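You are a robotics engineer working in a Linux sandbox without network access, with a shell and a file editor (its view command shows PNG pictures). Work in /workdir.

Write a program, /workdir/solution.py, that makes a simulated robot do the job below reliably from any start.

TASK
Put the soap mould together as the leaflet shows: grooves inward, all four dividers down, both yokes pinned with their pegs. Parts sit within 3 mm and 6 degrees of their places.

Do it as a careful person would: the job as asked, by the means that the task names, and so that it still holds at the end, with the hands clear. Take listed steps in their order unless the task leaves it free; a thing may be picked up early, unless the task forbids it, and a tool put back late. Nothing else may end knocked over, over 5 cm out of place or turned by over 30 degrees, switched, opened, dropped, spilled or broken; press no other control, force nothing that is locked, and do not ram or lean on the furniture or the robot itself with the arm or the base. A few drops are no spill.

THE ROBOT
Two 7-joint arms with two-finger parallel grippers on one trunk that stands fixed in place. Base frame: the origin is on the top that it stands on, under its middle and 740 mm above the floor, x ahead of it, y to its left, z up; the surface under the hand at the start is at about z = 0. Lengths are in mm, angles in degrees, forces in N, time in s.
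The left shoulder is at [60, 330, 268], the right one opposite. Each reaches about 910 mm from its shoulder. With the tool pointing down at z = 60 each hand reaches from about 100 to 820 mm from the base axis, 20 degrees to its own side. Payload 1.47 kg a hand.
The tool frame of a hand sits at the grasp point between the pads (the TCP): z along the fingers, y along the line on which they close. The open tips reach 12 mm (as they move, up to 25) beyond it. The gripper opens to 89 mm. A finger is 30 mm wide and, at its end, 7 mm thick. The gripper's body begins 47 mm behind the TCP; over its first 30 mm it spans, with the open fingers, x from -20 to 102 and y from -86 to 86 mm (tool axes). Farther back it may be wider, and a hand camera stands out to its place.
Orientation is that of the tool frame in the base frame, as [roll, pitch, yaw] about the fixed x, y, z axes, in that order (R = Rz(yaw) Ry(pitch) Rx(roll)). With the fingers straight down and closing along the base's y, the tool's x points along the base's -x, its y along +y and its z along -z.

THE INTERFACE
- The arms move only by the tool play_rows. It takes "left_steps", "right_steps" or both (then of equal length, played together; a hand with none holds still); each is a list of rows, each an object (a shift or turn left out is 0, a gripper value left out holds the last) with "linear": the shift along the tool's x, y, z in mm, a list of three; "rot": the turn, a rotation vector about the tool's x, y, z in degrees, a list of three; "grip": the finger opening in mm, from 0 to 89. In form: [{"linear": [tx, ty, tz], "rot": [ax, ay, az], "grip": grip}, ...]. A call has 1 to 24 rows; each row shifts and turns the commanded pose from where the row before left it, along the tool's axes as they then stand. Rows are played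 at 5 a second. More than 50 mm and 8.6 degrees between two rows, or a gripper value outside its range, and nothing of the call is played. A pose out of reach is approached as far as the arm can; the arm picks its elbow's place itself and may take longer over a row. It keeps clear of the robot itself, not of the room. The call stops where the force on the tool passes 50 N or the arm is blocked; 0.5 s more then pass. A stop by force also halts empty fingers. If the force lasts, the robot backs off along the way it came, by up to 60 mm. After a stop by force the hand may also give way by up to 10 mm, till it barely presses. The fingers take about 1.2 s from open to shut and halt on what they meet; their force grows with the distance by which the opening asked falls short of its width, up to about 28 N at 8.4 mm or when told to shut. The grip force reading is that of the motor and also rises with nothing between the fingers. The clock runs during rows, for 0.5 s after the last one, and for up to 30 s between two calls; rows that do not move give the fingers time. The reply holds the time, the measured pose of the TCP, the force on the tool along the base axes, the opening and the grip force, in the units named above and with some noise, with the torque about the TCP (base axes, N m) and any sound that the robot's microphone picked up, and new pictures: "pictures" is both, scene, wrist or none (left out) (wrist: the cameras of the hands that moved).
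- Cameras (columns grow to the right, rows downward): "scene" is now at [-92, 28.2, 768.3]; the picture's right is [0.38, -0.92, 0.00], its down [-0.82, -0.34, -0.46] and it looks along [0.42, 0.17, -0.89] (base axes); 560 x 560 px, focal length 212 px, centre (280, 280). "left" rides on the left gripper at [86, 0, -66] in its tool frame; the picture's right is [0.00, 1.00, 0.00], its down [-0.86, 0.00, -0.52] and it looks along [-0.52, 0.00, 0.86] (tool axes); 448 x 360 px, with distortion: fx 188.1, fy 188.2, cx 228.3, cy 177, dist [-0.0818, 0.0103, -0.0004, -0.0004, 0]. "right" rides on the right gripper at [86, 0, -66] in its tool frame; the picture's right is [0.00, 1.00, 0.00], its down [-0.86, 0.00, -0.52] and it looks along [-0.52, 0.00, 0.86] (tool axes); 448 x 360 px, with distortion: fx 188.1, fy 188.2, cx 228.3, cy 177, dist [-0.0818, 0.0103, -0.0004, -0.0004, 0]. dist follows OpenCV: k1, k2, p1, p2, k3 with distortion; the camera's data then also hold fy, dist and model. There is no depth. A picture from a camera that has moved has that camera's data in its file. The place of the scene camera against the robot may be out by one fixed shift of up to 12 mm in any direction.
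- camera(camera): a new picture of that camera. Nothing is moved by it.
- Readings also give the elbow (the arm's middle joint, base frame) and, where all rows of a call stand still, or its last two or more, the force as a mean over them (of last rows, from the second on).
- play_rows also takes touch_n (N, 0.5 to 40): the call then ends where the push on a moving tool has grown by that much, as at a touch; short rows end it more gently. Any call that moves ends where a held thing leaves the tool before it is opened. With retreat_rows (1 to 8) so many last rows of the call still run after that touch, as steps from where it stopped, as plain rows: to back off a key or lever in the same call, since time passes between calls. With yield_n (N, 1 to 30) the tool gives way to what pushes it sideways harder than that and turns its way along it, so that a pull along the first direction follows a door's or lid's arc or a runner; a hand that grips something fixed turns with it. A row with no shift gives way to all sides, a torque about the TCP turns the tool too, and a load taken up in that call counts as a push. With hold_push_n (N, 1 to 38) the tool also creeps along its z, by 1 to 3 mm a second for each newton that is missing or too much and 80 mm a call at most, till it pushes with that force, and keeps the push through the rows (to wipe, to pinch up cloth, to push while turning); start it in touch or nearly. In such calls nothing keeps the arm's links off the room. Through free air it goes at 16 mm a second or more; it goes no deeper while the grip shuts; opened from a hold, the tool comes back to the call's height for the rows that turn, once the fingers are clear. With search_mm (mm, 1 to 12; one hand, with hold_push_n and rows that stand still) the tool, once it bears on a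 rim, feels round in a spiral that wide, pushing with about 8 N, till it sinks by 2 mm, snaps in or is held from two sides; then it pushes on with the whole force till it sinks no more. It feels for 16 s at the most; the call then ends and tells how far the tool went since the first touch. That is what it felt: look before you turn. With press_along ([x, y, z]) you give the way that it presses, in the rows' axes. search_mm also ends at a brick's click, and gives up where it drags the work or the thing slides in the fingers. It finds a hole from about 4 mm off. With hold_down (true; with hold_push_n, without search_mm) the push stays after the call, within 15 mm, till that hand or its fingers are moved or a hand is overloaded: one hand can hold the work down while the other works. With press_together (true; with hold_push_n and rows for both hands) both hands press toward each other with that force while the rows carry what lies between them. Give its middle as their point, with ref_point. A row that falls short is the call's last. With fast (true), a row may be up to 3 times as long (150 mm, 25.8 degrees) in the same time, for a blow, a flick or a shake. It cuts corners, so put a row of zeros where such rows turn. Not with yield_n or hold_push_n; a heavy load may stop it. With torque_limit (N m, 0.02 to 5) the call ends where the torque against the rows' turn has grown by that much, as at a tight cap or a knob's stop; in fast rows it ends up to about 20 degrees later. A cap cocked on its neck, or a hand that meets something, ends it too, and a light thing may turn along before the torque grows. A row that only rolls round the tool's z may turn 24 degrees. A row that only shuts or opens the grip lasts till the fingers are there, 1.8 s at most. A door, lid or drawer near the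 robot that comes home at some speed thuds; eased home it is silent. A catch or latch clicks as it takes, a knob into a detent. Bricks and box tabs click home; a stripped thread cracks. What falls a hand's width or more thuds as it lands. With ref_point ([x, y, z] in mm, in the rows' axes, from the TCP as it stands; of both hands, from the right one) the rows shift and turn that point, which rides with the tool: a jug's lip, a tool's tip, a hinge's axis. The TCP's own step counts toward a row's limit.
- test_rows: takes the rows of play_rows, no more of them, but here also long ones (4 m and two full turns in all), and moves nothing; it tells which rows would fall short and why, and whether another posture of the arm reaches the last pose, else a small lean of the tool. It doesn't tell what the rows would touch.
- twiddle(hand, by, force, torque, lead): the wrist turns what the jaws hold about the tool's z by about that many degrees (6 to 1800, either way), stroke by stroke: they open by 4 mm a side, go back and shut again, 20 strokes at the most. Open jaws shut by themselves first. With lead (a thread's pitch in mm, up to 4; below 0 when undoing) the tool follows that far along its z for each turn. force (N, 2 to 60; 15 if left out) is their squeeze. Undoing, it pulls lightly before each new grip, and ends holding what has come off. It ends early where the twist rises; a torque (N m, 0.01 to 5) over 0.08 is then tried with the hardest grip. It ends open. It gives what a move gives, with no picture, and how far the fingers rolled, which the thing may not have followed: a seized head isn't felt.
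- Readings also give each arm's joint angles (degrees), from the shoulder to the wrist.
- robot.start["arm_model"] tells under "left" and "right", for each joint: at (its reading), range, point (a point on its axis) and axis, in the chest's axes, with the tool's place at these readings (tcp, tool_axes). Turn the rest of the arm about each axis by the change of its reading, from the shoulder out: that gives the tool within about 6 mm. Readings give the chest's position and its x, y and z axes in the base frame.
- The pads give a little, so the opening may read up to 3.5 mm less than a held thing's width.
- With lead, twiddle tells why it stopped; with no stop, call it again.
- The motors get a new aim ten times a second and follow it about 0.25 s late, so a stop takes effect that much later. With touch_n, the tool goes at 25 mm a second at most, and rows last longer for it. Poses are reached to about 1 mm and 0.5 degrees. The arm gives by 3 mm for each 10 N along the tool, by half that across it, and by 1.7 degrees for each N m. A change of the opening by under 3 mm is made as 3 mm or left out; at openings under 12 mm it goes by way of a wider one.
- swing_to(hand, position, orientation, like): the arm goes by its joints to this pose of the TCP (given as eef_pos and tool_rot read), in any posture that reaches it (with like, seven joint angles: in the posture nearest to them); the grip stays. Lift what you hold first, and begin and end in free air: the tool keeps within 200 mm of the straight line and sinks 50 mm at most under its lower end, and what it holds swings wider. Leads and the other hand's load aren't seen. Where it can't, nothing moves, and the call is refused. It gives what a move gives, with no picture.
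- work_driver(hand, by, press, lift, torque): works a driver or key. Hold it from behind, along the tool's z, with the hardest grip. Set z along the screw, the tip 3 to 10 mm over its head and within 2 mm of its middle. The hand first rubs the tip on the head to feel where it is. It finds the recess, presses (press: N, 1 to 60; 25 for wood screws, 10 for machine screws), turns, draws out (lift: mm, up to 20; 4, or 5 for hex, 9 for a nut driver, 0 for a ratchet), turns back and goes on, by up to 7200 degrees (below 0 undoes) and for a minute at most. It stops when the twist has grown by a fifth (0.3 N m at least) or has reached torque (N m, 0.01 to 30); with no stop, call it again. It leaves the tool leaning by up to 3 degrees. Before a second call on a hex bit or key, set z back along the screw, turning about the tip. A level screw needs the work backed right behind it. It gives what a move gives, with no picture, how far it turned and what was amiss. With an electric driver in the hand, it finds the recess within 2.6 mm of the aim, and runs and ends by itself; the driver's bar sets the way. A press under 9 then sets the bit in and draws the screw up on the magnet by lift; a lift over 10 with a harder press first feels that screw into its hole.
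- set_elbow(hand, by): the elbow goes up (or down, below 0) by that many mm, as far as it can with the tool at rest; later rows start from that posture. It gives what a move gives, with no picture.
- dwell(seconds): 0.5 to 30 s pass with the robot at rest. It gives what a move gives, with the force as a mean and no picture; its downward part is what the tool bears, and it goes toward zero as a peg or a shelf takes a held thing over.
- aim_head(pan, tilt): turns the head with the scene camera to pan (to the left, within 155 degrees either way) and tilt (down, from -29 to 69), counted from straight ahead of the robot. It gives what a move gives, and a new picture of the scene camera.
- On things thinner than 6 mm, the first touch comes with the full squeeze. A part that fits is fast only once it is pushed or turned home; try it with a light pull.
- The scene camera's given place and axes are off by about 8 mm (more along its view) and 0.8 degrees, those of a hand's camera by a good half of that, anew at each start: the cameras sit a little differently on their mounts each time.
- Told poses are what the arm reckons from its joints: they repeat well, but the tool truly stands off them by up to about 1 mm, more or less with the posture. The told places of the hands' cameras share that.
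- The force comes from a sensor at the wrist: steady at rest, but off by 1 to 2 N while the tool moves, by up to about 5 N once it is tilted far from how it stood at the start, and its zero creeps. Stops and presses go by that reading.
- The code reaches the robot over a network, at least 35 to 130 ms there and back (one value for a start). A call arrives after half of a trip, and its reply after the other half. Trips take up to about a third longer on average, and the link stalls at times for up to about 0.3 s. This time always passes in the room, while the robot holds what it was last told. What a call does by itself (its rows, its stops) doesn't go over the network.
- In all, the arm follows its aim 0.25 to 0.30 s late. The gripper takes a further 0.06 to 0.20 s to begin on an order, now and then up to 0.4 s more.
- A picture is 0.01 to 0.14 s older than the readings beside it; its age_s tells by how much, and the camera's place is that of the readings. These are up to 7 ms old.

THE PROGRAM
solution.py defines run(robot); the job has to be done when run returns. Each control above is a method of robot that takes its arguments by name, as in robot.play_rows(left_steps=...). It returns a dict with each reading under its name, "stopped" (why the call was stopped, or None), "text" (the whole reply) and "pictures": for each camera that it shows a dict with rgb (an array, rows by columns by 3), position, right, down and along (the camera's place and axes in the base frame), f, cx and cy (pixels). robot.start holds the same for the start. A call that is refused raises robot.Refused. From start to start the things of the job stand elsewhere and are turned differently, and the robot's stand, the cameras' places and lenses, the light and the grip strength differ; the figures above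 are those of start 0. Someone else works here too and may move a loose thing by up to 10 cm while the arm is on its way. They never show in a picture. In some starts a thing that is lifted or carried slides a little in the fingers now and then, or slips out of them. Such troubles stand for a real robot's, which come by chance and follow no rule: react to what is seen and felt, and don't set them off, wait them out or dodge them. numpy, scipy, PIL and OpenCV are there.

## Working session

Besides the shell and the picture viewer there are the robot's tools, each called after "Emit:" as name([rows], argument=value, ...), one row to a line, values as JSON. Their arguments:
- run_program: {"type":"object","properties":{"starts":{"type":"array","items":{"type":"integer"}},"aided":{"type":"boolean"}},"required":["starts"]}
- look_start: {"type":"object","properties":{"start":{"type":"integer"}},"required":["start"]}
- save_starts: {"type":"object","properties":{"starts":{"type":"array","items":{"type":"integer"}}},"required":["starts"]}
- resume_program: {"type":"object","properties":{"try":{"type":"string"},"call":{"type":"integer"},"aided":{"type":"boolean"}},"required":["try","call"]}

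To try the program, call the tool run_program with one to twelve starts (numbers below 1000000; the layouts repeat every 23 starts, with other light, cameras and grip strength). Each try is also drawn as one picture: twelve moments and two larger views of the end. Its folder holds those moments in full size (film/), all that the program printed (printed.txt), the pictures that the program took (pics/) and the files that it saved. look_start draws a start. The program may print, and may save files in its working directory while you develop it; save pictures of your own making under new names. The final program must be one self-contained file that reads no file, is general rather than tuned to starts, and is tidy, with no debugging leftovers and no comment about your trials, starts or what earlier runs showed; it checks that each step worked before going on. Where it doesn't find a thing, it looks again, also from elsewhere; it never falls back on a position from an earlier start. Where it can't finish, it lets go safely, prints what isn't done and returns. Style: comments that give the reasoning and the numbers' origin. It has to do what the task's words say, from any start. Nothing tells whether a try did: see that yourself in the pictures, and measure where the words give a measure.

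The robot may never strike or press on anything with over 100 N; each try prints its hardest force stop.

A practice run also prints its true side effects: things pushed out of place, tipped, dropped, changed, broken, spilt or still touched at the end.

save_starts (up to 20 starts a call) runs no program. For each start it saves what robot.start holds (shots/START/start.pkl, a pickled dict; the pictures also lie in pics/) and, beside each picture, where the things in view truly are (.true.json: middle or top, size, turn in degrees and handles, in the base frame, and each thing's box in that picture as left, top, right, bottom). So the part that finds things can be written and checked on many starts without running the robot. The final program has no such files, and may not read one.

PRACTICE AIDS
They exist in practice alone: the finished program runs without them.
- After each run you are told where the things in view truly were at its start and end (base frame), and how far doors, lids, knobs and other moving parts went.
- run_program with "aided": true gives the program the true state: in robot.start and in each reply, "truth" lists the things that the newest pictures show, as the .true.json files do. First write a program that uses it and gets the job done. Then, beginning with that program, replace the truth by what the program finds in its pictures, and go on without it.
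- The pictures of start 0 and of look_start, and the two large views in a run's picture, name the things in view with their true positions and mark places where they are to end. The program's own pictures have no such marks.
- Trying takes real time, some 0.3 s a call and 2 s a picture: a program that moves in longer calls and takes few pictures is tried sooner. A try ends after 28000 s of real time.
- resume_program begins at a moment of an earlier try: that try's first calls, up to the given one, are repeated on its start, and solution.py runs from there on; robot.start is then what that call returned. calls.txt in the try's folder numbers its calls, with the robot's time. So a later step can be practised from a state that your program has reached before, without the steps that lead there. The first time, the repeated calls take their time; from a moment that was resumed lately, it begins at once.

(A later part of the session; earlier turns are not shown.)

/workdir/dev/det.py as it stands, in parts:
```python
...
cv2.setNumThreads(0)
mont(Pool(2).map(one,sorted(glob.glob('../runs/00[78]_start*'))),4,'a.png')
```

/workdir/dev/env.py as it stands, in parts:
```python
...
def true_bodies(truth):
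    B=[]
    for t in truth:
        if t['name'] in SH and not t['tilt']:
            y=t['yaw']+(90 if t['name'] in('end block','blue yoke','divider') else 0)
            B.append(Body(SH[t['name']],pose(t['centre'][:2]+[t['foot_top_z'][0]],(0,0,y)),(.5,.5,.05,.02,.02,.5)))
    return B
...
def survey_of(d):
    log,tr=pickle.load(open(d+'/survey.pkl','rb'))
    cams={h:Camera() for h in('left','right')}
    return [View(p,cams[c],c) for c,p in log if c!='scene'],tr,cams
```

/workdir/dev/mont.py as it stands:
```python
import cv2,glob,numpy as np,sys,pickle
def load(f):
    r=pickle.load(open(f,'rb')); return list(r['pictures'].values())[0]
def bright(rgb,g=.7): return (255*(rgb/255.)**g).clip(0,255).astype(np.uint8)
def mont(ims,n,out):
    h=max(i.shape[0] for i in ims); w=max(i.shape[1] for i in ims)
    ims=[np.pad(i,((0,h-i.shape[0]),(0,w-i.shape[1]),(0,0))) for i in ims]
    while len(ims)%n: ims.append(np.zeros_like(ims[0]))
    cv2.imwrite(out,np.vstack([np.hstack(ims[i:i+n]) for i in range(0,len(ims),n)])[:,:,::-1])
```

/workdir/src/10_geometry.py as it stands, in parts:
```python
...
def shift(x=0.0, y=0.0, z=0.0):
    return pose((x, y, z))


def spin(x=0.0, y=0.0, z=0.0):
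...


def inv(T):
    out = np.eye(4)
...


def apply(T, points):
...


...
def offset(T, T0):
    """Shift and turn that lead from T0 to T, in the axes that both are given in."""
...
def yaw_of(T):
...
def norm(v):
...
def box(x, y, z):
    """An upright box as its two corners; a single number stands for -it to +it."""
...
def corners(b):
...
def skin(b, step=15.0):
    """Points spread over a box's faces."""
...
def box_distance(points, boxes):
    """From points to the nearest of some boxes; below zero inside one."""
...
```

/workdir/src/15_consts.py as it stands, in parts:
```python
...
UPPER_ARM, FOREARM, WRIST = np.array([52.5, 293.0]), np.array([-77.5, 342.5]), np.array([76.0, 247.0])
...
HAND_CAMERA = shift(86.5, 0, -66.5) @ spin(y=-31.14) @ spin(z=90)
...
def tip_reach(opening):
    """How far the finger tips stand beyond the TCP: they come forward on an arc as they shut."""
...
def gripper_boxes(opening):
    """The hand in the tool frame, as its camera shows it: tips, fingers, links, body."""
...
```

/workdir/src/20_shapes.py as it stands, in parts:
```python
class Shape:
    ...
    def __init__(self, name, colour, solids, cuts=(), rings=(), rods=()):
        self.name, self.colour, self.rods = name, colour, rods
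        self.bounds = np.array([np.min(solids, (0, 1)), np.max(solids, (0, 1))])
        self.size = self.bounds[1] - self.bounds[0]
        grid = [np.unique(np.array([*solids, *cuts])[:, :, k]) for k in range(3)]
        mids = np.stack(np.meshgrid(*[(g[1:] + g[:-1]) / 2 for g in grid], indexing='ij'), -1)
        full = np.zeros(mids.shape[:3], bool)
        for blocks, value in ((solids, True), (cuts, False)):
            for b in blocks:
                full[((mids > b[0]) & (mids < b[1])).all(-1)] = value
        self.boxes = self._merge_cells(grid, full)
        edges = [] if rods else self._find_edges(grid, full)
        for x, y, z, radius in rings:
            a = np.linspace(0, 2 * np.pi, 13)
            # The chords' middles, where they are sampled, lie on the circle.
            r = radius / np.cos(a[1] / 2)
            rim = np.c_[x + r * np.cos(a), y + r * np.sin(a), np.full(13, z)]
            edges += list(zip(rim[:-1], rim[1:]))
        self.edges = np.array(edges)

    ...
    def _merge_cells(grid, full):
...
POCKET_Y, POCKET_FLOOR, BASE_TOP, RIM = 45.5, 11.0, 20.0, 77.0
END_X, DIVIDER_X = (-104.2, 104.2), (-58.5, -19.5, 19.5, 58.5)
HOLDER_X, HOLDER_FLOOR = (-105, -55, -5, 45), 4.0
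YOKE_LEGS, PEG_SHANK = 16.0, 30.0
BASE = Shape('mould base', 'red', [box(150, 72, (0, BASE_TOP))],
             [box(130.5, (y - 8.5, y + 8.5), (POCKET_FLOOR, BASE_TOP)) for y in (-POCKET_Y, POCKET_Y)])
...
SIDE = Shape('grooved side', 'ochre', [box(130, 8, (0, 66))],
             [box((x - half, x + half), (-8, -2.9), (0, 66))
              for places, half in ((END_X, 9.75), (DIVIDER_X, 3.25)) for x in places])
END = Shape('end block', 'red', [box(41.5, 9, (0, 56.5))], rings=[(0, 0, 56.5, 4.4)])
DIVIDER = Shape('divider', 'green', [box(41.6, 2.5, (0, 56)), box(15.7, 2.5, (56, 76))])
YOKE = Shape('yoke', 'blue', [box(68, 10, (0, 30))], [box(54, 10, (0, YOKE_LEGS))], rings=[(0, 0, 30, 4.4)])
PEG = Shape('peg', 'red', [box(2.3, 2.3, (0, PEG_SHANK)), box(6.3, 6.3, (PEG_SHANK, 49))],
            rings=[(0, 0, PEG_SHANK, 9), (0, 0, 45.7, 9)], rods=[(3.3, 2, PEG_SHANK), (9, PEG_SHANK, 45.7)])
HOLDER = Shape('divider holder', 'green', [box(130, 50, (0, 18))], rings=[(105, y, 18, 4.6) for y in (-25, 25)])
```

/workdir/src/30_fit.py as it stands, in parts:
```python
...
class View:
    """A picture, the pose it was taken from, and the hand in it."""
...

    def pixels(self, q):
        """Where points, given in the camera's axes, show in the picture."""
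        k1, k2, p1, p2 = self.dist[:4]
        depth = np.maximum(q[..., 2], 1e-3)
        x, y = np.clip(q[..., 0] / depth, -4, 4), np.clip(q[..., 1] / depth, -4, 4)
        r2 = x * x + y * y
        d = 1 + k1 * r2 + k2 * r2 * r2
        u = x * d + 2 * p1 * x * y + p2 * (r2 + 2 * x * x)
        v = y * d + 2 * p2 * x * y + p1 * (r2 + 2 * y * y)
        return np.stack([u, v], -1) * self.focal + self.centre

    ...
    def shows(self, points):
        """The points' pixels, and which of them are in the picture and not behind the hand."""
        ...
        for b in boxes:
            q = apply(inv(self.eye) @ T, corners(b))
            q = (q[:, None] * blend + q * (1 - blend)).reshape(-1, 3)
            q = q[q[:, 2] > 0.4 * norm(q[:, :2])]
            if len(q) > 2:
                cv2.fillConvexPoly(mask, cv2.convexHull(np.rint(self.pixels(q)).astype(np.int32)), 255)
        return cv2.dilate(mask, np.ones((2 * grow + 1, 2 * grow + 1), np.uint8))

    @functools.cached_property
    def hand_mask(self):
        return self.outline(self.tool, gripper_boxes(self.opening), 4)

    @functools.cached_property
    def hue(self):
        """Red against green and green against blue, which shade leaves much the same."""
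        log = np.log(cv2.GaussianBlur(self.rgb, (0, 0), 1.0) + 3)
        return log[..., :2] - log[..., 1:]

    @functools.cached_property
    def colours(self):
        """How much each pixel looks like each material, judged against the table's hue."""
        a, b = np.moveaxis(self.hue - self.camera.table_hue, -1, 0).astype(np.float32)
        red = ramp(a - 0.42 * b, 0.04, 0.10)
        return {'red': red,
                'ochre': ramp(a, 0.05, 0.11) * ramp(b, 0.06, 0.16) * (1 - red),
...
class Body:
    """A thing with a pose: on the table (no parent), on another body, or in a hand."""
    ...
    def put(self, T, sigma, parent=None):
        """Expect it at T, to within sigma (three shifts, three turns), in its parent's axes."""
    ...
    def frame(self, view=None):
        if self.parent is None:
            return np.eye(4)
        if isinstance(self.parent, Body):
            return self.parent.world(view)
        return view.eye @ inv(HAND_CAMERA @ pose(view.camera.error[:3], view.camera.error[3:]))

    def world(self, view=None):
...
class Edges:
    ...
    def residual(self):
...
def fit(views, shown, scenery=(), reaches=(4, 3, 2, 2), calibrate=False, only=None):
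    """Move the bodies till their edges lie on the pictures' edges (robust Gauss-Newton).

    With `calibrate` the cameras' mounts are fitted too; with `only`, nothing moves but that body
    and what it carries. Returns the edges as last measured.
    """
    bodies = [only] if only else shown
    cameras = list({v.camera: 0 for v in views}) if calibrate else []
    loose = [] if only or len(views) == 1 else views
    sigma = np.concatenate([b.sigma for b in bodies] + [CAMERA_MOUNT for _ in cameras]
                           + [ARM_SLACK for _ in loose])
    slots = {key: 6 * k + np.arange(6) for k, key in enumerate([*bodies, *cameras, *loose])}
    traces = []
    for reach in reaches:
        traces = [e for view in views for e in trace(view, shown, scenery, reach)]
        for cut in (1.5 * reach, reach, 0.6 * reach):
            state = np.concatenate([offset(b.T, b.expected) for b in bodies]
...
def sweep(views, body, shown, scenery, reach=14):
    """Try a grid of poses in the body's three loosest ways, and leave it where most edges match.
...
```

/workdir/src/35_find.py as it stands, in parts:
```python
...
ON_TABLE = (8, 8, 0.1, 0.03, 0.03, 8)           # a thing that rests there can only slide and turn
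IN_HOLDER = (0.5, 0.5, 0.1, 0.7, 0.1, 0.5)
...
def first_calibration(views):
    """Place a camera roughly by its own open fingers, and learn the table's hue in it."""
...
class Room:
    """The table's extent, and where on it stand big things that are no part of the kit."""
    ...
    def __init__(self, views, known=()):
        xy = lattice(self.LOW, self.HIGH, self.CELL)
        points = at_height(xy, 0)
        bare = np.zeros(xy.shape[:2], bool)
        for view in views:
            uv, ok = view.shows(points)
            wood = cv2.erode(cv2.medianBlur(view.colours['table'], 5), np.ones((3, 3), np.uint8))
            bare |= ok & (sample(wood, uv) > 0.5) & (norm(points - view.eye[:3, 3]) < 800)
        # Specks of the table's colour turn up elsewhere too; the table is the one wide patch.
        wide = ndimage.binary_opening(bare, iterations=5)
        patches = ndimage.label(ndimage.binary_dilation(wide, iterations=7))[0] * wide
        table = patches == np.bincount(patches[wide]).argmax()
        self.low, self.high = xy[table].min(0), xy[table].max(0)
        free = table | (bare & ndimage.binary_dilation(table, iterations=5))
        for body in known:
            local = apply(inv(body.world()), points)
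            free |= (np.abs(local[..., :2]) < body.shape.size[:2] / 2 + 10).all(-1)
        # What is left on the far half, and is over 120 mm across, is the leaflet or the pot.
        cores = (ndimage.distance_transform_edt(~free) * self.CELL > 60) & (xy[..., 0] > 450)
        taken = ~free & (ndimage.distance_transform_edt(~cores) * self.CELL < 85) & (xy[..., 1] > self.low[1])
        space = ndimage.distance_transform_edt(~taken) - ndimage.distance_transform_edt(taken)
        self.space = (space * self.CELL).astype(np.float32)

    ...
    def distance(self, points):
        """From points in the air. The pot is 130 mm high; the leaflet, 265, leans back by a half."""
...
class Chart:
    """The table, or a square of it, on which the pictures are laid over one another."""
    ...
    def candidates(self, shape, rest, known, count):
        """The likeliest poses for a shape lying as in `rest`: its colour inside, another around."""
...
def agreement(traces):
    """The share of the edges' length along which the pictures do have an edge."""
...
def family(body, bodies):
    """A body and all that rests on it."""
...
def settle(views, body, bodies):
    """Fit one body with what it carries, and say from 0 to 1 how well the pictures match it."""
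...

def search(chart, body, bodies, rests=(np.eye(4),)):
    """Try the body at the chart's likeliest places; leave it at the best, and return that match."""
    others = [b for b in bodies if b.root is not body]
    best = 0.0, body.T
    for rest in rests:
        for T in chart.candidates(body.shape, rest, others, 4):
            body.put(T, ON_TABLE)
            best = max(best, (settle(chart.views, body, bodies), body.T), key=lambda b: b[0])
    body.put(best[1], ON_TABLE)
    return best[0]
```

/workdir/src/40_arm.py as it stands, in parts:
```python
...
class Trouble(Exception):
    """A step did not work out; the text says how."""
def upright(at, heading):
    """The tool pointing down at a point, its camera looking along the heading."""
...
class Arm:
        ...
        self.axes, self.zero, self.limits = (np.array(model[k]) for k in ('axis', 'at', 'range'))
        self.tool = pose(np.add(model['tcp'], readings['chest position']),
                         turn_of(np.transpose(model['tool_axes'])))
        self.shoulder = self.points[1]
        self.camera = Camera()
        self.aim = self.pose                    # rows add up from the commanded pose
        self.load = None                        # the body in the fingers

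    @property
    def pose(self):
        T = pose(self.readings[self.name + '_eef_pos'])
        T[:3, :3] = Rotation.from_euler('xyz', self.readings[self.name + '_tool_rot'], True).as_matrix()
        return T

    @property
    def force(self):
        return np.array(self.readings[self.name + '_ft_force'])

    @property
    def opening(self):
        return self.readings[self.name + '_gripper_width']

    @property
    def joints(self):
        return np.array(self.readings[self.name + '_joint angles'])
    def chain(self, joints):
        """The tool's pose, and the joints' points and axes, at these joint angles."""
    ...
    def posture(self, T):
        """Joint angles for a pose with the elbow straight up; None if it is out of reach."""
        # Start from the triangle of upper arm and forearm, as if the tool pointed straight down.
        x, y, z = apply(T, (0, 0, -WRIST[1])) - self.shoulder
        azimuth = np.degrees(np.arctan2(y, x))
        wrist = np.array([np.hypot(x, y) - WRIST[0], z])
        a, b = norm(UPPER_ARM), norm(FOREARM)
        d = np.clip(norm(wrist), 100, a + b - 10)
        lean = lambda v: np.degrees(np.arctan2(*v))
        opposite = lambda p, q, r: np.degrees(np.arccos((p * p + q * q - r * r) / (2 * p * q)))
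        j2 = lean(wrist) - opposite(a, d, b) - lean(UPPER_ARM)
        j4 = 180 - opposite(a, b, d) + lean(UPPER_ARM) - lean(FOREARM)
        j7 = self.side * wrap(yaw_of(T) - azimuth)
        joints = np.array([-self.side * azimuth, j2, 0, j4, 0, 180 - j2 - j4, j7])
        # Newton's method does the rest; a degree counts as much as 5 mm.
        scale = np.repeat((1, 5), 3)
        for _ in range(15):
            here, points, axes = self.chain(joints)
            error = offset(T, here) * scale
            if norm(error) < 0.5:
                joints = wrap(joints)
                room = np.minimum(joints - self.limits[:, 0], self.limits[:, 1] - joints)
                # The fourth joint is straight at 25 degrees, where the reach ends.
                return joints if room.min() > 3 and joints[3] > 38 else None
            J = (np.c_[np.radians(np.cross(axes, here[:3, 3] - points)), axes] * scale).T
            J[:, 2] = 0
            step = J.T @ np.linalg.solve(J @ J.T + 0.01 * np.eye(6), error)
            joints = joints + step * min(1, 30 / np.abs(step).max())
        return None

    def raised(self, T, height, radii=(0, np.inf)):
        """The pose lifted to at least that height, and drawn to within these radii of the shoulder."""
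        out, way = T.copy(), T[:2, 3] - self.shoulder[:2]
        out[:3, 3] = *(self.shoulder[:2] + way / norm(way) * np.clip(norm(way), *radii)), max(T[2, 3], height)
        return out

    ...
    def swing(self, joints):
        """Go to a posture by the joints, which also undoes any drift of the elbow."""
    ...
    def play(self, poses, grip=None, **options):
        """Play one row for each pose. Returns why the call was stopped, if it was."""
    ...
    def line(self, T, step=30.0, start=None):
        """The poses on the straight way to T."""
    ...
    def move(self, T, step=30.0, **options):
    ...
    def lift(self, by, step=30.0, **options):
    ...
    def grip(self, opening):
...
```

View /workdir/dev/a.png

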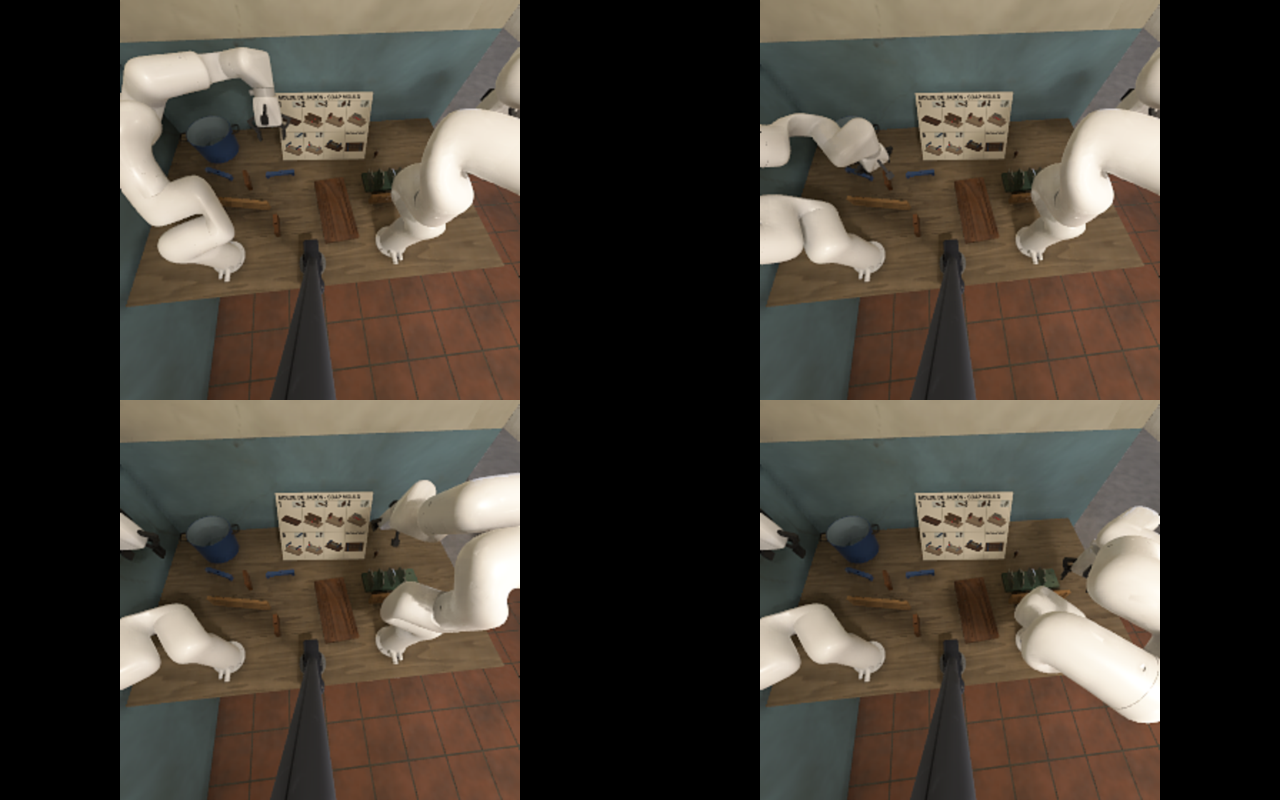

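```bash
cd /workdir; python - <<'E'
p='src/40_arm.py'; s=open(p).read()
s=s.replace('''                room = np.minimum(joints - self.limits[:, 0], self.limits[:, 1] - joints)
                # The fourth joint is straight at 25 degrees, where the reach ends.
                return joints if room.min() > 3 and joints[3] > 38 else None
''','''                # The arm is straight with the fourth joint at 23 degrees, and steers badly near that.
                return joints if self.leeway(joints).min() > 1 and joints[3] > 40 else None
''')
s=s.replace('''    def raised(self''','''    def leeway(self, joints):
        return np.minimum(joints - self.limits[:, 0], self.limits[:, 1] - joints)

    def limbs(self, joints):
        """Upper arm, forearm and wrist as a chain of balls: centres and radii."""
        tool, points, _ = self.chain(joints)
        knots = [points[1], points[3], points[5], apply(tool, (0, 0, -WRIST[1])), apply(tool, (0, 0, -170))]
        steps = np.r_[np.linspace(0, 2, 13), 2.5, 3, 3.5, 4]
        centres = np.transpose([np.interp(steps, range(5), k) for k in np.transpose(knots)])
        return centres, np.interp(steps, range(5), (80, 75, 55, 48, 45))

    def raised(self''')
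open(p,'w').write(s)
p='src/15_consts.py'; s=open(p).read()
s+='''

@functools.cache
def hand_skin(opening):
    """Points on the fingers, the knuckles, the body and the camera, in the tool frame."""
    rest = [box((-22, 45), min(86, opening / 2 + 48), (-80, -47)), box(40, 52, (-170, -80)),
            box((45, 104), 25, (-105, -47))]
    return np.concatenate([skin(b) for b in (*gripper_boxes(opening)[:-1], *rest)])
'''
open(p,'w').write(s)
E
cat > src/50_bench.py <<'E'


# ---------------------------------------------------------------- getting about
MATCH = 0.42            # true things match their pictures by 0.5 to 0.9, look-alikes by less than 0.35
SURVEY_HEIGHT = 340.0   # clear of the leaflet, and low enough for a peg to cover several pixels
HOVER = 70.0            # the TCP over its grasp for a close look: the thing is then mid-picture


class Bench:
    """What is known of the table, and safe ways for the arms over it."""

    def __init__(self, robot):
        readings = dict(robot.start)
        self.arms = [Arm(robot, name, readings) for name in ('left', 'right')]
        self.bodies, self.room, self.parking = [], None, {}

    def other(self, arm):
        return self.arms[arm is self.arms[0]]

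    @property
    def resting(self):
        """All the bodies that are not in a hand."""
        return [b for b in self.bodies if not isinstance(b.parent, str)]

    def gaps(self, arm, joints, opening, load=None, without=None):
        """How near a posture comes to the furniture, the table, the wall, the robot and each thing."""
        tool = arm.chain(joints)[0]
        hand = apply(tool, hand_skin(round(opening)))
        if load:
            hand = np.r_[hand, apply(tool @ load.T, skin(load.shape.bounds))]
        centres, radii = arm.limbs(joints)
        # The arm's own upper part stands on its foot, so only the wrist counts against that.
        points, radii = np.r_[hand, centres[::-1]], np.r_[np.zeros(len(hand)), radii[::-1]]
        other = self.other(arm)
        balls, sizes = other.limbs(self.parking.get(other, other.joints))
        post = lambda xy, radius, height: np.maximum(norm(points[:, :2] - xy) - radius, points[:, 2] - height) - radii
        gaps = [self.room.distance(points) - radii, hand[:, 2],
                self.room.wall - points[:, 1] - radii, post((0, 0), 35, 800),
                np.minimum(post(other.shoulder[:2], 63, 15), post(other.shoulder[:2], 50, 270)),
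                post(arm.shoulder[:2], 63, 330)[:len(hand) + 4],
                norm(points[::3, None] - balls) - sizes - radii[::3, None]]
        gaps += [box_distance(apply(inv(b.world()), hand), b.shape.hull) for b in self.resting if b is not without]
        return np.array([g.min() for g in gaps])

    def strain(self, arm, T, opening, without=None, above=HOVER):
        """How awkward it is to come down to a pose; infinite where the hand can't."""
        total = 0.0
        for joints in (arm.posture(shift(z=z) @ T) for z in (0, above)):
            if joints is None:
                return np.inf
            furniture, *others = self.gaps(arm, joints, opening, without=without)
            # The furniture's outline is drawn generously, so the hand may overlap it a little.
            if furniture < -45 or min(others) < 0 or arm.leeway(joints)[6] < 6:
                return np.inf
            total += (np.exp(-furniture / 20) + np.exp(-np.array(others) / 12).sum()
                      + np.exp(-arm.leeway(joints) / 8).sum() + np.exp((40 - joints[3]) / 15))
        return total

    def route(self, arm, goal):
        """Postures that lead to a pose: up, across with the most room, and over the goal."""
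        best = -np.inf, None
        for height, radii in itertools.product((215, 280, 350), ((0, 660), (280, 500), (330, 400), (230, 260))):
            stops = [arm.raised(T, height, within) for T, within in
                     ((arm.aim, (0, 680)), (arm.aim, radii), (goal, radii), (goal, (0, 680)))]
            postures = [arm.posture(T) for T in stops]
            if any(p is None for p in postures):
                continue
            way = np.concatenate([np.linspace(a, b, int(np.abs(b - a).max() / 7) + 2)
                                  for a, b in zip(postures, postures[1:])])
            gaps = np.array([self.gaps(arm, joints, arm.opening, arm.load) for joints in way])
            # Both ends are given, so the way between need be no freer than they are.
            spare = (gaps.min(0) - np.minimum(gaps[[0, -1]].min(0) - 1, 25)).min()
            best = max(best, (spare, (stops, postures)), key=lambda b: b[0])
            if spare >= 0:
                break
        if best[0] < -15:
            raise Trouble(f'the {arm.name} arm has no free way')
        return best[1]

    def travel(self, arm, goal):
        """Take the hand to a pose in free air, with the other arm out of the way."""
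        other = self.other(arm)
        if np.abs(other.joints - self.parking[other]).max() > 10:
            self.go(other, other.chain(self.parking[other])[0])
        self.go(arm, goal)

    def go(self, arm, goal):
        stops, postures = self.route(arm, goal)
        stopped = norm(offset(stops[0], arm.aim)) > 3 and arm.move(stops[0])
        for a, b in zip(postures, postures[1:]):
            # A swing keeps near its chord, so a wide one is made in pieces.
            for joints in np.linspace(a, b, int(np.ceil(abs(b[0] - a[0]) / 70)) + 2)[1:] if 0 else \
                    np.linspace(a, b, int(abs(b[0] - a[0]) / 70) + 2)[1:]:
                stopped = stopped or np.abs(b - a).max() > 0.5 and arm.swing(joints)
        stopped = stopped or norm(offset(goal, arm.aim)) > 0.5 and arm.move(goal, 20)
        if stopped:
            raise Trouble(f'the {arm.name} arm was stopped on its way: {stopped}')

    def choose_parking(self):
        """Each arm waits as far round to its own side as the wall allows."""
        for arm in self.arms:
            for azimuth in arm.side * np.arange(70, -21, -10):
                at = apply(spin(z=azimuth), (430, 0, 0)) + (*arm.shoulder[:2], 380)
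                joints = arm.posture(upright(at, azimuth + 180))
                if self.gaps(arm, joints, 89).min() > 40:
                    break
            self.parking[arm] = joints

    def look_at(self, xy, earlier=(), height=SURVEY_HEIGHT):
        """A picture of a spot on the table, from a side other than those of the earlier views."""
        options = []
        for arm, heading, back in itertools.product(self.arms, range(0, 360, 30), (0.25, 0.6)):
            ahead = apply(spin(z=heading), (1, 0, 0))
            T = upright(np.r_[xy, height] - ahead * back * height, heading)
            joints = arm.posture(T)
            if not arm.load and joints is not None and self.gaps(arm, joints, 89).min() > 25:
                eye = (T @ HAND_CAMERA)[:3, 3]
                seen = sum(np.exp(-norm(eye - v.eye[:3, 3]) / 150) for v in earlier)
                options.append((seen + back + np.exp(-arm.leeway(joints)[6] / 20), arm, T))
        if not options:
            return []
        _, arm, T = min(options, key=lambda o: o[0])
        self.travel(arm, T)
        if arm.opening < 85:
            arm.grip(89)
        return [arm.look()]

    def first_views(self):
        """Four pictures with each hand, from poses that are safe wherever the wall is."""
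        views = []
        for arm in self.arms:
            arm.move(arm.raised(arm.aim, SURVEY_HEIGHT), grip=89)
        spots = ((440, 380, 180), (440, 110, 180), (330, 140, 90), (340, 330, -90))
        postures = {arm: [arm.posture(upright((x, arm.side * y, SURVEY_HEIGHT), arm.side * heading))
                          for x, y, heading in spots] for arm in self.arms}
        for arm in self.arms:
            arm.swing(postures[arm][0])
        for arm in self.arms:
            own = [arm.look()]
            for joints in postures[arm][1:]:
                arm.swing(joints)
                own.append(arm.look())
            first_calibration(own)
            views += own
        return views

    def find(self, body, views, middle=(0, 0), half=np.inf):
        """Find a body in the views, taking more of them from other sides till it shows."""
        low, high = np.maximum(self.room.low, np.subtract(middle, half)), np.minimum(self.room.high, np.add(middle, half))
        spots = [middle] * 2 if half < np.inf else [(x, y) for y in np.linspace(low[1] + 200, high[1] - 200, 4) for x in (150, 380)]
        for _ in range(3):
            if views:
                match = search(Chart(views, self.room, middle, half), body, self.resting)
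                log('find', body.shape.name, match, body.T[:3, 3], yaw_of(body.T))  #DBG
                if match > MATCH:
                    return
            for xy in spots:
                views += self.look_at(xy, views)
        if half == np.inf:
            raise Trouble(f'the {body.shape.name} is not to be found')
        self.find(body, views)
E
python - <<'E'
p='/workdir/src/50_bench.py'; s=open(p).read()
s=s.replace('''            for joints in np.linspace(a, b, int(np.ceil(abs(b[0] - a[0]) / 70)) + 2)[1:] if 0 else \\
                    np.linspace(a, b, int(abs(b[0] - a[0]) / 70) + 2)[1:]:
''','''            for joints in np.linspace(a, b, int(abs(b[0] - a[0]) / 70) + 2)[1:]:
''')
open(p,'w').write(s)
p='/workdir/src/35_find.py'; s=open(p).read()
s=s.replace('''        self.low, self.high = xy[table].min(0), xy[table].max(0)
''','''        self.low, self.high = xy[table].min(0), xy[table].max(0)
        self.wall = self.high[1] + 30           # it runs along the table's left edge
''')
s=s.replace('''def search(chart, body, bodies, rests=(np.eye(4),)):
    """Try the body at the chart's likeliest places; leave it at the best, and return that match."""
    others = [b for b in bodies if b.root is not body]
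    best = 0.0, body.T
    for rest in rests:
        for T in chart.candidates(body.shape, rest, others, 4):
            body.put(T, ON_TABLE)
            best = max(best, (settle(chart.views, body, bodies), body.T), key=lambda b: b[0])
''','''def search(chart, body, bodies, count=3):
    """Try the body where it was and at the likeliest places; leave it at the best, and return that match."""
    others = [b for b in bodies if b.root is not body]
    best = 0.0, body.T
    for T in [body.T, *(T for rest in body.shape.rests for T in chart.candidates(body.shape, rest, others, count))]:
        body.put(T, ON_TABLE)
        best = max(best, (settle(chart.views, body, bodies), body.T), key=lambda b: b[0])
''')
open(p,'w').write(s)
p='/workdir/src/20_shapes.py'; s=open(p).read()
s=s.replace('''        self.boxes = self._merge_cells(grid, full)
''','''        self.boxes = self._merge_cells(grid, full)
        self.hull = np.array(solids)
        self.rests = [np.eye(4)]
''')
s+='''PEG.rests.append(shift(z=9) @ spin(y=90) @ shift(z=-25))
'''
open(p,'w').write(s)
E
cat > src/60_job.py <<'E'


# ---------------------------------------------------------------- the job
IN_HAND = (3, 0.3, 3, 0.3, 3, 0.3)              # flat pads leave it free only to slide and swivel between them
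IN_MOULD = (0.5, 0.5, 0.3, 0.3, 0.3, 0.3)

# For each kind of part: the width that the fingers take, how far down its top they reach,
# and how far above its seat it first meets the mould.
WIDTH = {SIDE: 16, END: 18, DIVIDER: 5, YOKE: 20, PEG: 18}
REACH = {SIDE: 26, END: 24, DIVIDER: 24, YOKE: 12.5, PEG: 17}
ENTRY = {SIDE: BASE_TOP - POCKET_FLOOR, END: RIM - BASE_TOP, DIVIDER: RIM - BASE_TOP, YOKE: YOKE_LEGS, PEG: PEG_SHANK}
SPARE = 18              # mm more than the part's width, for the open fingers

# The leaflet's steps, each with its places on the base.
STEPS = [(SIDE, [pose((0, POCKET_Y, POCKET_FLOOR)), pose((0, -POCKET_Y, POCKET_FLOOR), (0, 0, 180))]),
         (END, [pose((x, 0, BASE_TOP), (0, 0, 90)) for x in END_X]),
         (DIVIDER, [pose((x, 0, BASE_TOP), (0, 0, 90)) for x in DIVIDER_X]),
         (YOKE, [pose((x, 0, RIM - YOKE_LEGS), (0, 0, 90)) for x in END_X]),
         (PEG, [pose((x, 0, RIM - YOKE_LEGS)) for x in END_X])]


def twins(shape):
    """The turns that leave a part looking the same."""
    return [spin(z=a) for a in range(0, 360, {SIDE: 360, PEG: 15}.get(shape, 180))]


def grasps(part):
    """Tool poses in the part's frame, with the fingers across its thickness."""
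    shape = part.shape
    height = shape.size[2] - REACH[shape] + tip_reach(WIDTH[shape])
    return [upright((0, 0, height), a) for a in range(0, 360, 15 if shape is PEG else 180)]


class Job(Bench):
    def __init__(self, robot):
        super().__init__(robot)
        self.base = Body(BASE, shift(-999), ON_TABLE)
        self.left = {shape: list(places) for shape, places in STEPS}

    def loose(self, shape):
        return [b for b in self.bodies if b.shape is shape and b.root is not self.base]

    def mounted(self, shape):
        return [b for b in self.bodies if b.shape is shape and b.root is self.base]

    def survey(self):
        """Find the table's extent and every part, and calibrate the hand cameras on them."""
        views = self.first_views()
        self.room = Room(views)
        self.choose_parking()
        for arm in self.arms:
            # Look out toward the table's end on this side, and back from near the arm's foot.
            end = self.room.high[1] if arm.side > 0 else self.room.low[1]
            for xy in ((330, arm.side * 170), (250, arm.side * max(abs(end) - 220, 380))):
                views += self.look_at(xy, views)
        self.room = Room(views)
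        holder = Body(HOLDER, shift(-999), ON_TABLE)
        dividers = [Body(DIVIDER, pose((x, 0, HOLDER_FLOOR), (0, 0, 90)), IN_HOLDER, holder) for x in HOLDER_X]
        # The big things come first: they calibrate the cameras, and hide look-alikes of the small ones.
        for things in ([self.base, holder], [Body(s, shift(-999), ON_TABLE) for s in (SIDE, SIDE, YOKE, YOKE)],
                       [Body(s, shift(-999), ON_TABLE) for s in (END, END, PEG, PEG)]):
            for body in things:
                self.bodies += family(body, dividers)
                self.find(body, views)
            fit(views, self.bodies, reaches=(3, 2, 2), calibrate=True)
        self.room = Room(views, self.bodies)
        self.choose_parking()
        log('room', self.room.low, self.room.high, [(a.camera.error, a.camera.spread) for a in self.arms])  #DBG

    def seat(self, shape, place):
        """A place on the base, corrected for where the parts under it truly sit."""
        if shape is SIDE:
            return place
        out, sides = place.copy(), self.mounted(SIDE)
        nearest = lambda kind: min(self.mounted(kind), key=lambda b: norm(b.T[:2, 3] - place[:2, 3]))
        if shape in (END, DIVIDER):
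            out[:2, 3] += np.mean([b.T[:2, 3] for b in sides], 0)
        elif shape is YOKE:
            out[:2, 3] = nearest(END).T[0, 3], np.mean([b.T[1, 3] for b in sides])
        else:
            out[:2, 3] = (nearest(END).T[:2, 3] + nearest(YOKE).T[:2, 3]) / 2
        return out

    def plan(self, shape):
        """The least awkward choice of part, arm, grasp and place; None if no arm can do both ends."""
        opening, known = WIDTH[shape] + SPARE, {}

        def strain(arm, T, without, above):
            key = arm, without, (np.round(T, 2) + 0.0).tobytes()
            if key not in known:
                known[key] = self.strain(arm, T, opening, without, above)
            return known[key]

        best = np.inf, None
        for part, arm in itertools.product(self.loose(shape), self.arms):
            for grasp in grasps(part):
                taking = strain(arm, part.world() @ grasp, part, HOVER)
                for place, twin in itertools.product(self.left[shape], twins(shape)) if taking < best[0] else ():
                    total = taking + strain(arm, self.base.T @ place @ twin @ grasp, None, ENTRY[shape] + 30)
                    best = min(best, (total, (part, arm, grasp, place, twin)), key=lambda b: b[0])
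        log('plan', shape.name, best[0], best[1] and (best[1][1].name, best[1][0].world()[:3, 3], best[1][3][:2, 3]))  #DBG
        return best[1]

    def check(self, arm, body):
        """Fit a body anew in a picture from where the hand is; if it has been moved, find it and say so."""
        view, was = arm.look(), body.T
        match = search(Chart([view], self.room, was[:2, 3], 130 + body.shape.size[0] / 2), body, self.resting, 1)
        log('check', body.shape.name, match, offset(body.T, was))  #DBG
        if match < MATCH:
            body.put(was, ON_TABLE)
            self.find(body, [], was[:2, 3], 260)
            raise Trouble(f'the {body.shape.name} was not where it had been')
        if norm(apply(body.T, body.shape.bounds.mean(0)) - apply(was, body.shape.bounds.mean(0))) > 12:
            raise Trouble(f'the {body.shape.name} has been moved')
        # A look-alike turn of it may have matched best; keep the frame that the plan was made in.
        if body.shape is not HOLDER and not (body is self.base and self.mounted(SIDE)):
            turns = [spin(z=a) for a in range(0, 360, 1 if body.shape is PEG else 180)] if body.shape is not SIDE else [np.eye(4)]
            body.put(min((body.T @ t for t in turns), key=lambda T: norm(offset(T, was)[3:])), ON_TABLE)
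        if norm(offset(body.T, was)[3:]) > 10:
            raise Trouble(f'the {body.shape.name} has been turned')
        return view

    def take(self, arm, part, grasp):
        shape = part.shape
        self.travel(arm, shift(z=HOVER) @ part.world() @ grasp)
        arm.grip(WIDTH[shape] + SPARE)
        view = self.check(arm, part.root)
        fit([view], family(part.root, self.resting), self.resting, (2, 2))
        goal = view.told @ inv(view.eye_without_slack) @ part.world() @ grasp if 0 else view.as_told(part.world() @ grasp)
        arm.move(shift(z=HOVER - 25) @ goal)
        stopped = arm.move(goal, 5, touch_n=5)
        log('take', shape.name, stopped, offset(arm.pose, goal))  #DBG
        if stopped:
            arm.lift(HOVER, 15)
            raise Trouble(f'the fingers met something on the way down to the {shape.name}')
        arm.grip(0)
        log('grip', arm.opening, arm.force)  #DBG
        if not -4.5 < arm.opening - WIDTH[shape] < 2:
            arm.grip(WIDTH[shape] + SPARE)
            arm.lift(HOVER, 15)
            raise Trouble(f'the fingers missed the {shape.name}')
        part.put(inv(grasp), IN_HAND, arm.name)
        arm.load = part
        # Slowly at first: a divider has to come out of its slot without taking the holder along.
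        stopped = arm.play(arm.line(shift(z=24) @ arm.aim, 4) + arm.line(shift(z=HOVER) @ arm.aim, 15, shift(z=24) @ arm.aim))
        log('lift', stopped, arm.opening, arm.force)  #DBG
        if stopped:
            raise Trouble(f'lifting the {shape.name} was stopped: {stopped}')

    def sight(self, arm, place, twin):
        """From one picture of both the held part and the mould: the tool's pose with the part seated."""
        part, view = arm.load, arm.look()
        mould = family(self.base, self.resting)
        scenery = self.resting + [part]
        part.put(part.T, IN_HAND, arm.name)
        sweep([view], part, [part], scenery)
        self.base.put(self.base.T, ON_TABLE)
        sweep([view], self.base, mould, scenery)
        traces = fit([view], mould + [part], scenery, (3, 2, 2))
        held, below = (agreement([e for e in traces if (e.body is part) == k]) for k in (True, False))
        goal = view.as_told(self.base.T @ self.seat(part.shape, place) @ twin @ inv(part.T))
        log('sight', held, below, 'hand', offset(part.T, part.expected), 'base', offset(self.base.T, self.base.expected)[[0, 1, 5]], 'slack', view.slack[:3], 'miss', offset(inv(self.base.T) @ view.tool @ part.T, inv(self.base.T) @ goal @ part.T))  #DBG
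        keep(view, traces)  #DBG
        if below < MATCH:
            raise Trouble('the mould is not where it was')
        return view, goal

    def insert(self, arm, place, twin):
        part = arm.load
        shape, entry = part.shape, ENTRY[part.shape]
        self.travel(arm, shift(z=entry + 25) @ self.base.T @ self.seat(shape, place) @ twin @ inv(part.T))
        foot = corners(shape.bounds)[::2] * (0 if shape is PEG else 1)
        for _ in range(6):
            view, goal = self.sight(arm, place, twin)
            ready = shift(z=entry + 3) @ goal
            miss = apply(view.tool @ part.T, foot) - apply(ready @ part.T, foot)
            if norm(miss[:, :2]).max() < 0.4 and np.abs(miss[:, 2]).max() < 3:
                break
            arm.move(ready @ inv(view.tool) @ arm.aim, 5)
        left = lambda: (arm.pose @ part.T)[2, 3] - (goal @ part.T)[2, 3]
        start = arm.aim
        down = lambda height: shift(z=height - entry - 3) @ start
        rows = arm.line(down(entry - 3), 1) + arm.line(down(min(3, entry - 4)), 3, down(entry - 3))
        rows += arm.line(down(-3), 1, rows[-1])
        stopped = arm.play(rows, touch_n=5)
        log('down', stopped, left(), arm.force, offset(arm.pose, goal))  #DBG
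        if left() > 2:
            stopped = arm.play([arm.aim] * 3, hold_push_n=10, search_mm=3)
            arm.aim = arm.pose
            log('search', arm.readings['text'][:300], left(), arm.force, offset(arm.pose, goal))  #DBG
        if left() > 2:
            arm.lift(entry + 10 - left(), 5)
            raise Trouble(f'the {shape.name} does not go down')
        arm.grip(WIDTH[shape] + 12)
        part.put(self.seat(shape, place) @ twin, (1, 1, 1, 1, 1, 1), self.base)
        arm.load = None
        self.left[shape] = [p for p in self.left[shape] if p is not place]
        arm.move(shift(z=50) @ arm.aim, 10)
        view = arm.look()
        traces = fit([view], family(self.base, self.resting), self.resting, (3, 2, 2))
        log('placed', agreement([e for e in traces if e.body is part]), part.T[:3, 3], offset(part.T, part.expected), part.spread)  #DBG
        keep(view, traces)  #DBG
        part.put(part.T, IN_MOULD, self.base)

    def assemble(self):
        self.survey()
        for shape, places in STEPS:
            for _ in range(len(places) + 3):
                if not self.left[shape]:
                    break
                try:
                    choice = self.plan(shape)
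                    if not choice:
                        return
                    part, arm, grasp, place, twin = choice
                    self.take(arm, part, grasp)
                    self.insert(arm, place, twin)
                except Trouble as trouble:
                    print(trouble)
                    if any(a.load for a in self.arms):
                        return
            if self.left[shape]:
                return


def run(robot):
    try:  #DBG
        Job(robot).assemble()
    finally:  #DBG
        dump()  #DBG
E
python - <<'E'
p='/workdir/src/60_job.py'; s=open(p).read()
s=s.replace("goal = view.told @ inv(view.eye_without_slack) @ part.world() @ grasp if 0 else view.as_told(part.world() @ grasp)","goal = view.as_told(part.world() @ grasp)")
open(p,'w').write(s)
p='/workdir/src/30_fit.py'; s=open(p).read()
s=s.replace('''    def pixels(self, q):''','''    @property
    def true_tool(self):
        return self.eye @ inv(HAND_CAMERA @ pose(self.camera.error[:3], self.camera.error[3:]))

    def as_told(self, T):
        """What the arm's readings would be with the tool truly at a pose near this one."""
        return self.tool @ inv(self.true_tool) @ T

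    def pixels(self, q):''')
s=s.replace("        return view.eye @ inv(HAND_CAMERA @ pose(view.camera.error[:3], view.camera.error[3:]))","        return view.true_tool")
s=s.replace("loose = [] if only or len(views) == 1 else views","loose = [] if only else views")
open(p,'w').write(s)
E
cat > src/70_debug.py <<'E'


import pickle, time  #DBG
np.set_printoptions(precision=2, suppress=True, linewidth=200)  #DBG
KEPT = []  #DBG
def log(*a):  #DBG
    open('log.txt', 'a').write(' '.join('%.2f' % x if isinstance(x, float) else str(x) for x in a) + '\n')  #DBG
def keep(view, traces):  #DBG
    im = cv2.resize((255 * (view.rgb / 255.) ** .7).astype(np.uint8), None, fx=2, fy=2, interpolation=cv2.INTER_CUBIC)  #DBG
    for e in traces:  #DBG
        r, q = e.residual()  #DBG
        for p, sp, rr, w in zip(view.pixels(q), e.span, r, e.weight):  #DBG
            c = (0, 200, 255) if w < .1 else (0, 255, 0) if abs(rr) < .7 else (255, 0, 0)  #DBG
            a, b = (((p + k * sp + .5) * 2 - .5) * 16 for k in (-.12, .12))  #DBG
            cv2.line(im, tuple(a.astype(int).tolist()), tuple(b.astype(int).tolist()), c, 1, cv2.LINE_AA, 4)  #DBG
    KEPT.append(0)  #DBG
    cv2.imwrite('k%03d.jpg' % len(KEPT), im[:, :, ::-1]); log('   k%03d' % len(KEPT))  #DBG
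LOOKS = []  #DBG
_look = Arm.look  #DBG
def look(self):  #DBG
    p = self.robot.camera(camera=self.name)['pictures'][self.name]  #DBG
    LOOKS.append((p, self.name, self.opening, self.camera.error.copy(), self.camera.table_hue.copy()))  #DBG
    return View(p, self.camera, self.name, self.opening)  #DBG
Arm.look = look  #DBG
def dump():  #DBG
    pickle.dump(LOOKS, open('looks.pkl', 'wb'))  #DBG
E
cat > dev/plan.py <<'E'
from env import *
import lay
log=lambda *a:None
class R: pass
for d in sorted(glob.glob('../runs/00[78]_start*')):
    s=int(d.split('start')[1]);r=R();r.start=pickle.load(open(f'../shots/{s}/start.pkl','rb'))
    V,tr,cams=survey_of(d)
    for h in cams: first_calibration([v for v in V if v.hand==h])
    j=Job(r);j.bodies=true_bodies(tr);j.base=[b for b in j.bodies if b.shape is BASE][0]
    j.room=Room(V,j.bodies);j.choose_parking();out=[];t=time.time()
    log=lambda *a:out.append('%s %.1f'%(a[1][:3],a[2]))
    for sh,pl in STEPS:
        while j.loose(sh):
            c=j.plan(sh)
            if not c:
                out.append(str([b.T[:2,3] for b in j.loose(sh)]));j.bodies=[b for b in j.bodies if b not in j.loose(sh)];break
            part,arm,grasp,place,twin=c;out[-1]+=arm.name[0]
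            arm.aim=shift(z=HOVER)@part.world()@grasp;part.put(inv(grasp),IN_HAND,arm.name);arm.load=part;arm.readings[arm.name+'_gripper_width']=WIDTH[sh]
            try: st,_=j.route(arm,shift(z=ENTRY[sh]+25)@j.base.T@place@twin@grasp);out[-1]+='' if st[0][2,3]<220 else '^'
            except Trouble: out[-1]+='!'
            arm.load=None;part.put(place@twin,IN_MOULD,j.base);j.left[sh]=[p for p in j.left[sh] if p is not place]
    print(s,[round(p[0]) for p in j.parking.values()],' '.join(out),'%.0fs'%(time.time()-t))
E
cd dev; OMP_NUM_THREADS=1 python plan.py
```

```text
Traceback (most recent call last):
  File "/workdir/dev/plan.py", line 17, in <module>
    part,arm,grasp,place,twin=c;out[-1]+=arm.name[0]
                                ~~~^^^^
IndexError: list index out of range
```

```bash
cd /workdir/dev; sed -i 's/^from env import \*/exec(open("env.py").read())/' plan.py; OMP_NUM_THREADS=1 python plan.py
```

```text
12 [-70, -70] gro 0.5l gro 0.9r end 1.4l end inf [array([130., 464.])] div 1.0r div 1.1l div 1.5r div 1.8l yok 1.5l yok 2.0l peg 1.4l peg 2.6l 3s
17 [-10, -70] gro 0.6r gro inf [array([ 202., -416.])] end 0.3r end 2.0r div 0.7r div 1.2r div 1.4r div 1.5r yok 1.3r yok 1.7l peg 1.1r peg 1.8r 2s
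0 [-70, -70] gro 0.4l gro 1.1l end 0.7l end 2.7r div 0.8r div 1.2r div 1.4r div 1.4r yok 1.5l yok inf [array([147., 499.])] peg 1.2l peg 1.5l 3s
1 [-30, -70] gro 0.6r gro inf [array([ 247., -408.])] end 0.4l end 1.3r div 0.8r div 1.3r div 1.5r div 1.6r yok 1.4l yok 3.1l peg 1.9r peg inf [array([ 163., -462.])] 2s
10 [-20, -70] gro 0.3r gro inf [array([ 189., -350.])] end 0.4l end 1.0l div 0.7r div 1.1l div 1.3r div 1.3r yok 1.4l yok 2.3l peg 1.1r peg 2.1r 3s
2 [-40, -70] gro inf [array([249., 366.]), array([ 176., -308.])] end 0.2r end inf [array([ 36., 216.])] div 0.6r div 1.0r div 1.1r div 1.5r yok 0.7l yok 1.5l peg 1.4r peg 2.3r 2s
20 [-40, -70] gro inf [array([236., 367.]), array([ 231., -360.])] end 0.4r end 0.5l div 0.5l div 0.8l div 1.1r div 1.1r yok 1.3l yok inf [array([ 99., 147.])] peg 0.7r 1s
3 [-60, -70] gro 0.8l gro 1.7l end 0.9r end 1.9l div 0.7r div 1.1r div 1.3l div 1.5r yok 1.6l yok 2.0l peg 1.2r peg 1.8l 3s
4 [-40, -70] gro 0.6r gro inf [array([ 185., -329.])] end 0.4l end 0.6r div 0.6l div 1.1r div 1.4r div 1.4r yok 1.4l yok 1.6l peg 1.1r peg 1.3l 3s
5 [-70, -70] gro 0.4r gro 2.0l end 2.9l end inf [array([407., 520.])] div 0.9l div 0.9r div 1.4l div 1.5r yok 3.4l yok inf [array([ 73., 503.])] peg 1.2r peg 3.5l 3s
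6 [-40, -70] gro 0.7l gro 2.7r end 0.6r end inf [array([154., 283.])] div 0.8r div 0.9l div 1.4r div 1.4r yok 1.2l yok 2.2l peg 1.1l peg inf [array([  90., -216.])] 3s
7 [-60, -70] gro 0.4l gro 1.1l end 0.6l end 1.3r div 0.7l div 1.0r div 1.3r div 1.3r yok 1.5l yok inf [array([104., 461.])] peg 0.9l peg inf [array([  86., -168.])] 2s
8 [-60, -70] gro 0.4l gro 1.0l end 0.8r end inf [array([196., 289.])] div 0.7r div 1.0r div 1.1r div 1.3r yok 1.1l yok 2.0l peg 1.0l peg 1.9r 3s
9 [-20, -70] gro 0.3r gro inf [array([ 236., -435.])] end 0.4l end 0.5r div 0.7r div 1.2r div 1.4r div 1.4r yok 2.0l yok inf [array([ 23., 167.])] peg 1.0r peg 1.4r 2s
```

```bash
cd /workdir; python - <<'E'
p='/workdir/src/60_job.py'; s=open(p).read()
a=s.index("def grasps(part):"); b=s.index("class Job")
s=s[:a]+'''def grasps(part):
    """Ways to take a part across its thickness, each as a tool pose in the part's frame and a cost.

    The hand may lean in the part's plane, which lets an arm reach close to its own foot.
    """
    shape = part.shape
    for heading, lean in itertools.product(range(0, 360, 15 if shape is PEG else 180), (0, -15, 15, -30, 30)):
        # The finger's lowest corner goes equally deep at any lean, and nearer the middle as it leans.
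        corner = np.copysign(15, lean)
        yield (pose((0, 0, shape.size[2] - REACH[shape]), (0, 0, heading)) @ shift(-corner * (1 - abs(lean) / 45))
               @ spin(y=180 - lean) @ shift(-corner, 0, -tip_reach(WIDTH[shape]))), (lean / 12) ** 2


'''+s[b:]
s=s.replace('''            for grasp in grasps(part):
                taking = strain(arm, part.world() @ grasp, part, HOVER)
''','''            for grasp, cost in grasps(part):
                taking = cost + strain(arm, part.world() @ grasp, part, HOVER) if cost < best[0] else cost
''')
open(p,'w').write(s)
E
cd dev; python - <<'E'
exec(open("env.py").read())
for g,c in list(grasps(Body(SIDE,np.eye(4),ON_TABLE)))[:5]:
    print(c,apply(g,[(15,0,24.8),(-15,0,24.8),(104,0,-47)]).tolist().__repr__()[:0],apply(g,[(15,0,24.8),(-15,0,24.8),(104,0,-47)])[:,[0,2]].ravel())
E
sed -i "s/out\[-1\]+=arm.name\[0\]/out[-1]+=arm.name[0]+('%+.0f'%np.degrees(np.arcsin(grasp[2,0])) if abs(grasp[2,0])>.1 else '')/" plan.py; OMP_NUM_THREADS=1 python plan.py
```

```text
0.0  [ -15.     40.04   15.     40.04 -104.    111.84]
1.5625  [-18.97  47.8   10.01  40.04 -86.35 140.19]
1.5625  [ -10.01   40.04   18.97   47.8  -114.56   86.36]
6.25  [-20.96  55.03   5.02  40.03 -62.14 161.72]
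6.25  [  -5.02   40.03   20.96   55.03 -118.     57.72]
12 [-70, -70] gro 0.5l gro 0.9r end 1.4l end 8.3l-30 div 1.0r div 1.2l div 1.7l div 1.7r yok 1.8l yok 2.1l peg 1.4l peg 2.7l 6s
17 [-10, -70] gro 0.6r gro 3.5l+15^ end 0.5r end 2.2r div 0.8r div 1.3r div 1.5r div 1.7r yok 1.5r yok 1.9l peg 1.2r peg 1.9r 5s
0 [-70, -70] gro 0.4l gro 1.1l end 0.7l end 2.7r div 0.8r div 1.2r div 1.4r div 1.4r yok 1.5l yok 3.6l-15 peg 1.3l peg 1.8l 5s
1 [-30, -70] gro 0.6r gro 3.0l+15^ end 0.6l end 1.5r div 0.9r div 1.5r div 1.6r div 1.8r yok 1.6l yok 3.3l peg 2.0r peg 3.5r-15 7s
10 [-20, -70] gro 0.3r gro 4.0l+15^ end 0.5l end 1.2l div 0.8r div 1.2l div 1.4r div 1.5r yok 1.5l yok 2.4l peg 1.2r peg 2.2r 7s
2 [-40, -70] gro 2.1r+15 gro inf [array([ 176., -308.])] end 0.3r end 7.7l-30^ div 0.8r div 1.2r div 1.5r div 1.7r yok 1.3l yok 1.6l peg 1.6r peg 2.5r 6s
20 [-40, -70] gro 2.2l+15^ gro 3.0l-15 end 0.9r end 0.8l div 0.9r div 1.2l div 1.4l div 1.4r yok 1.6l yok 4.2l-15 peg 1.5r 4s
3 [-60, -70] gro 0.8l gro 1.7l end 0.9r end 1.9l div 0.7r div 1.1r div 1.3l div 1.5r yok 1.6l yok 2.0l peg 1.2r peg 1.8l 4s
4 [-40, -70] gro 0.6r gro inf [array([ 185., -329.])] end 0.4l end 0.6r div 0.6l div 1.1r div 1.4r div 1.4r yok 1.4l yok 1.6l peg 1.1r peg 1.3l 4s
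5 [-70, -70] gro 0.4r gro 2.0l end 2.9l end 8.1l-30 div 0.9l div 1.2r div 1.4l div 1.5r yok 3.4l yok 8.6l-30 peg 2.2r peg 3.5l 7s
6 [-40, -70] gro 0.7l gro 2.7r end 0.6r end inf [array([154., 283.])] div 0.8r div 0.9l div 1.4r div 1.4r yok 1.2l yok 2.2l peg 1.1l peg 6.0l-15 5s
7 [-60, -70] gro 0.4l gro 1.1l end 0.6l end 1.3r div 0.7l div 1.0r div 1.3r div 1.3r yok 1.5l yok 8.3l-30 peg 1.3l peg 3.5r-15 4s
8 [-60, -70] gro 0.4l gro 1.0l end 0.8r end 3.1r-15! div 0.7r div 1.0r div 1.3r div 1.3r yok 1.5l yok 2.0l peg 1.2l peg 1.9r 4s
9 [-20, -70] gro 0.3r gro 3.4r+15 end 0.5l end 0.7r div 0.9r div 1.3r div 1.5r div 1.5r yok 2.1l yok 4.2l-15! peg 1.2r peg 1.9r 6s
```

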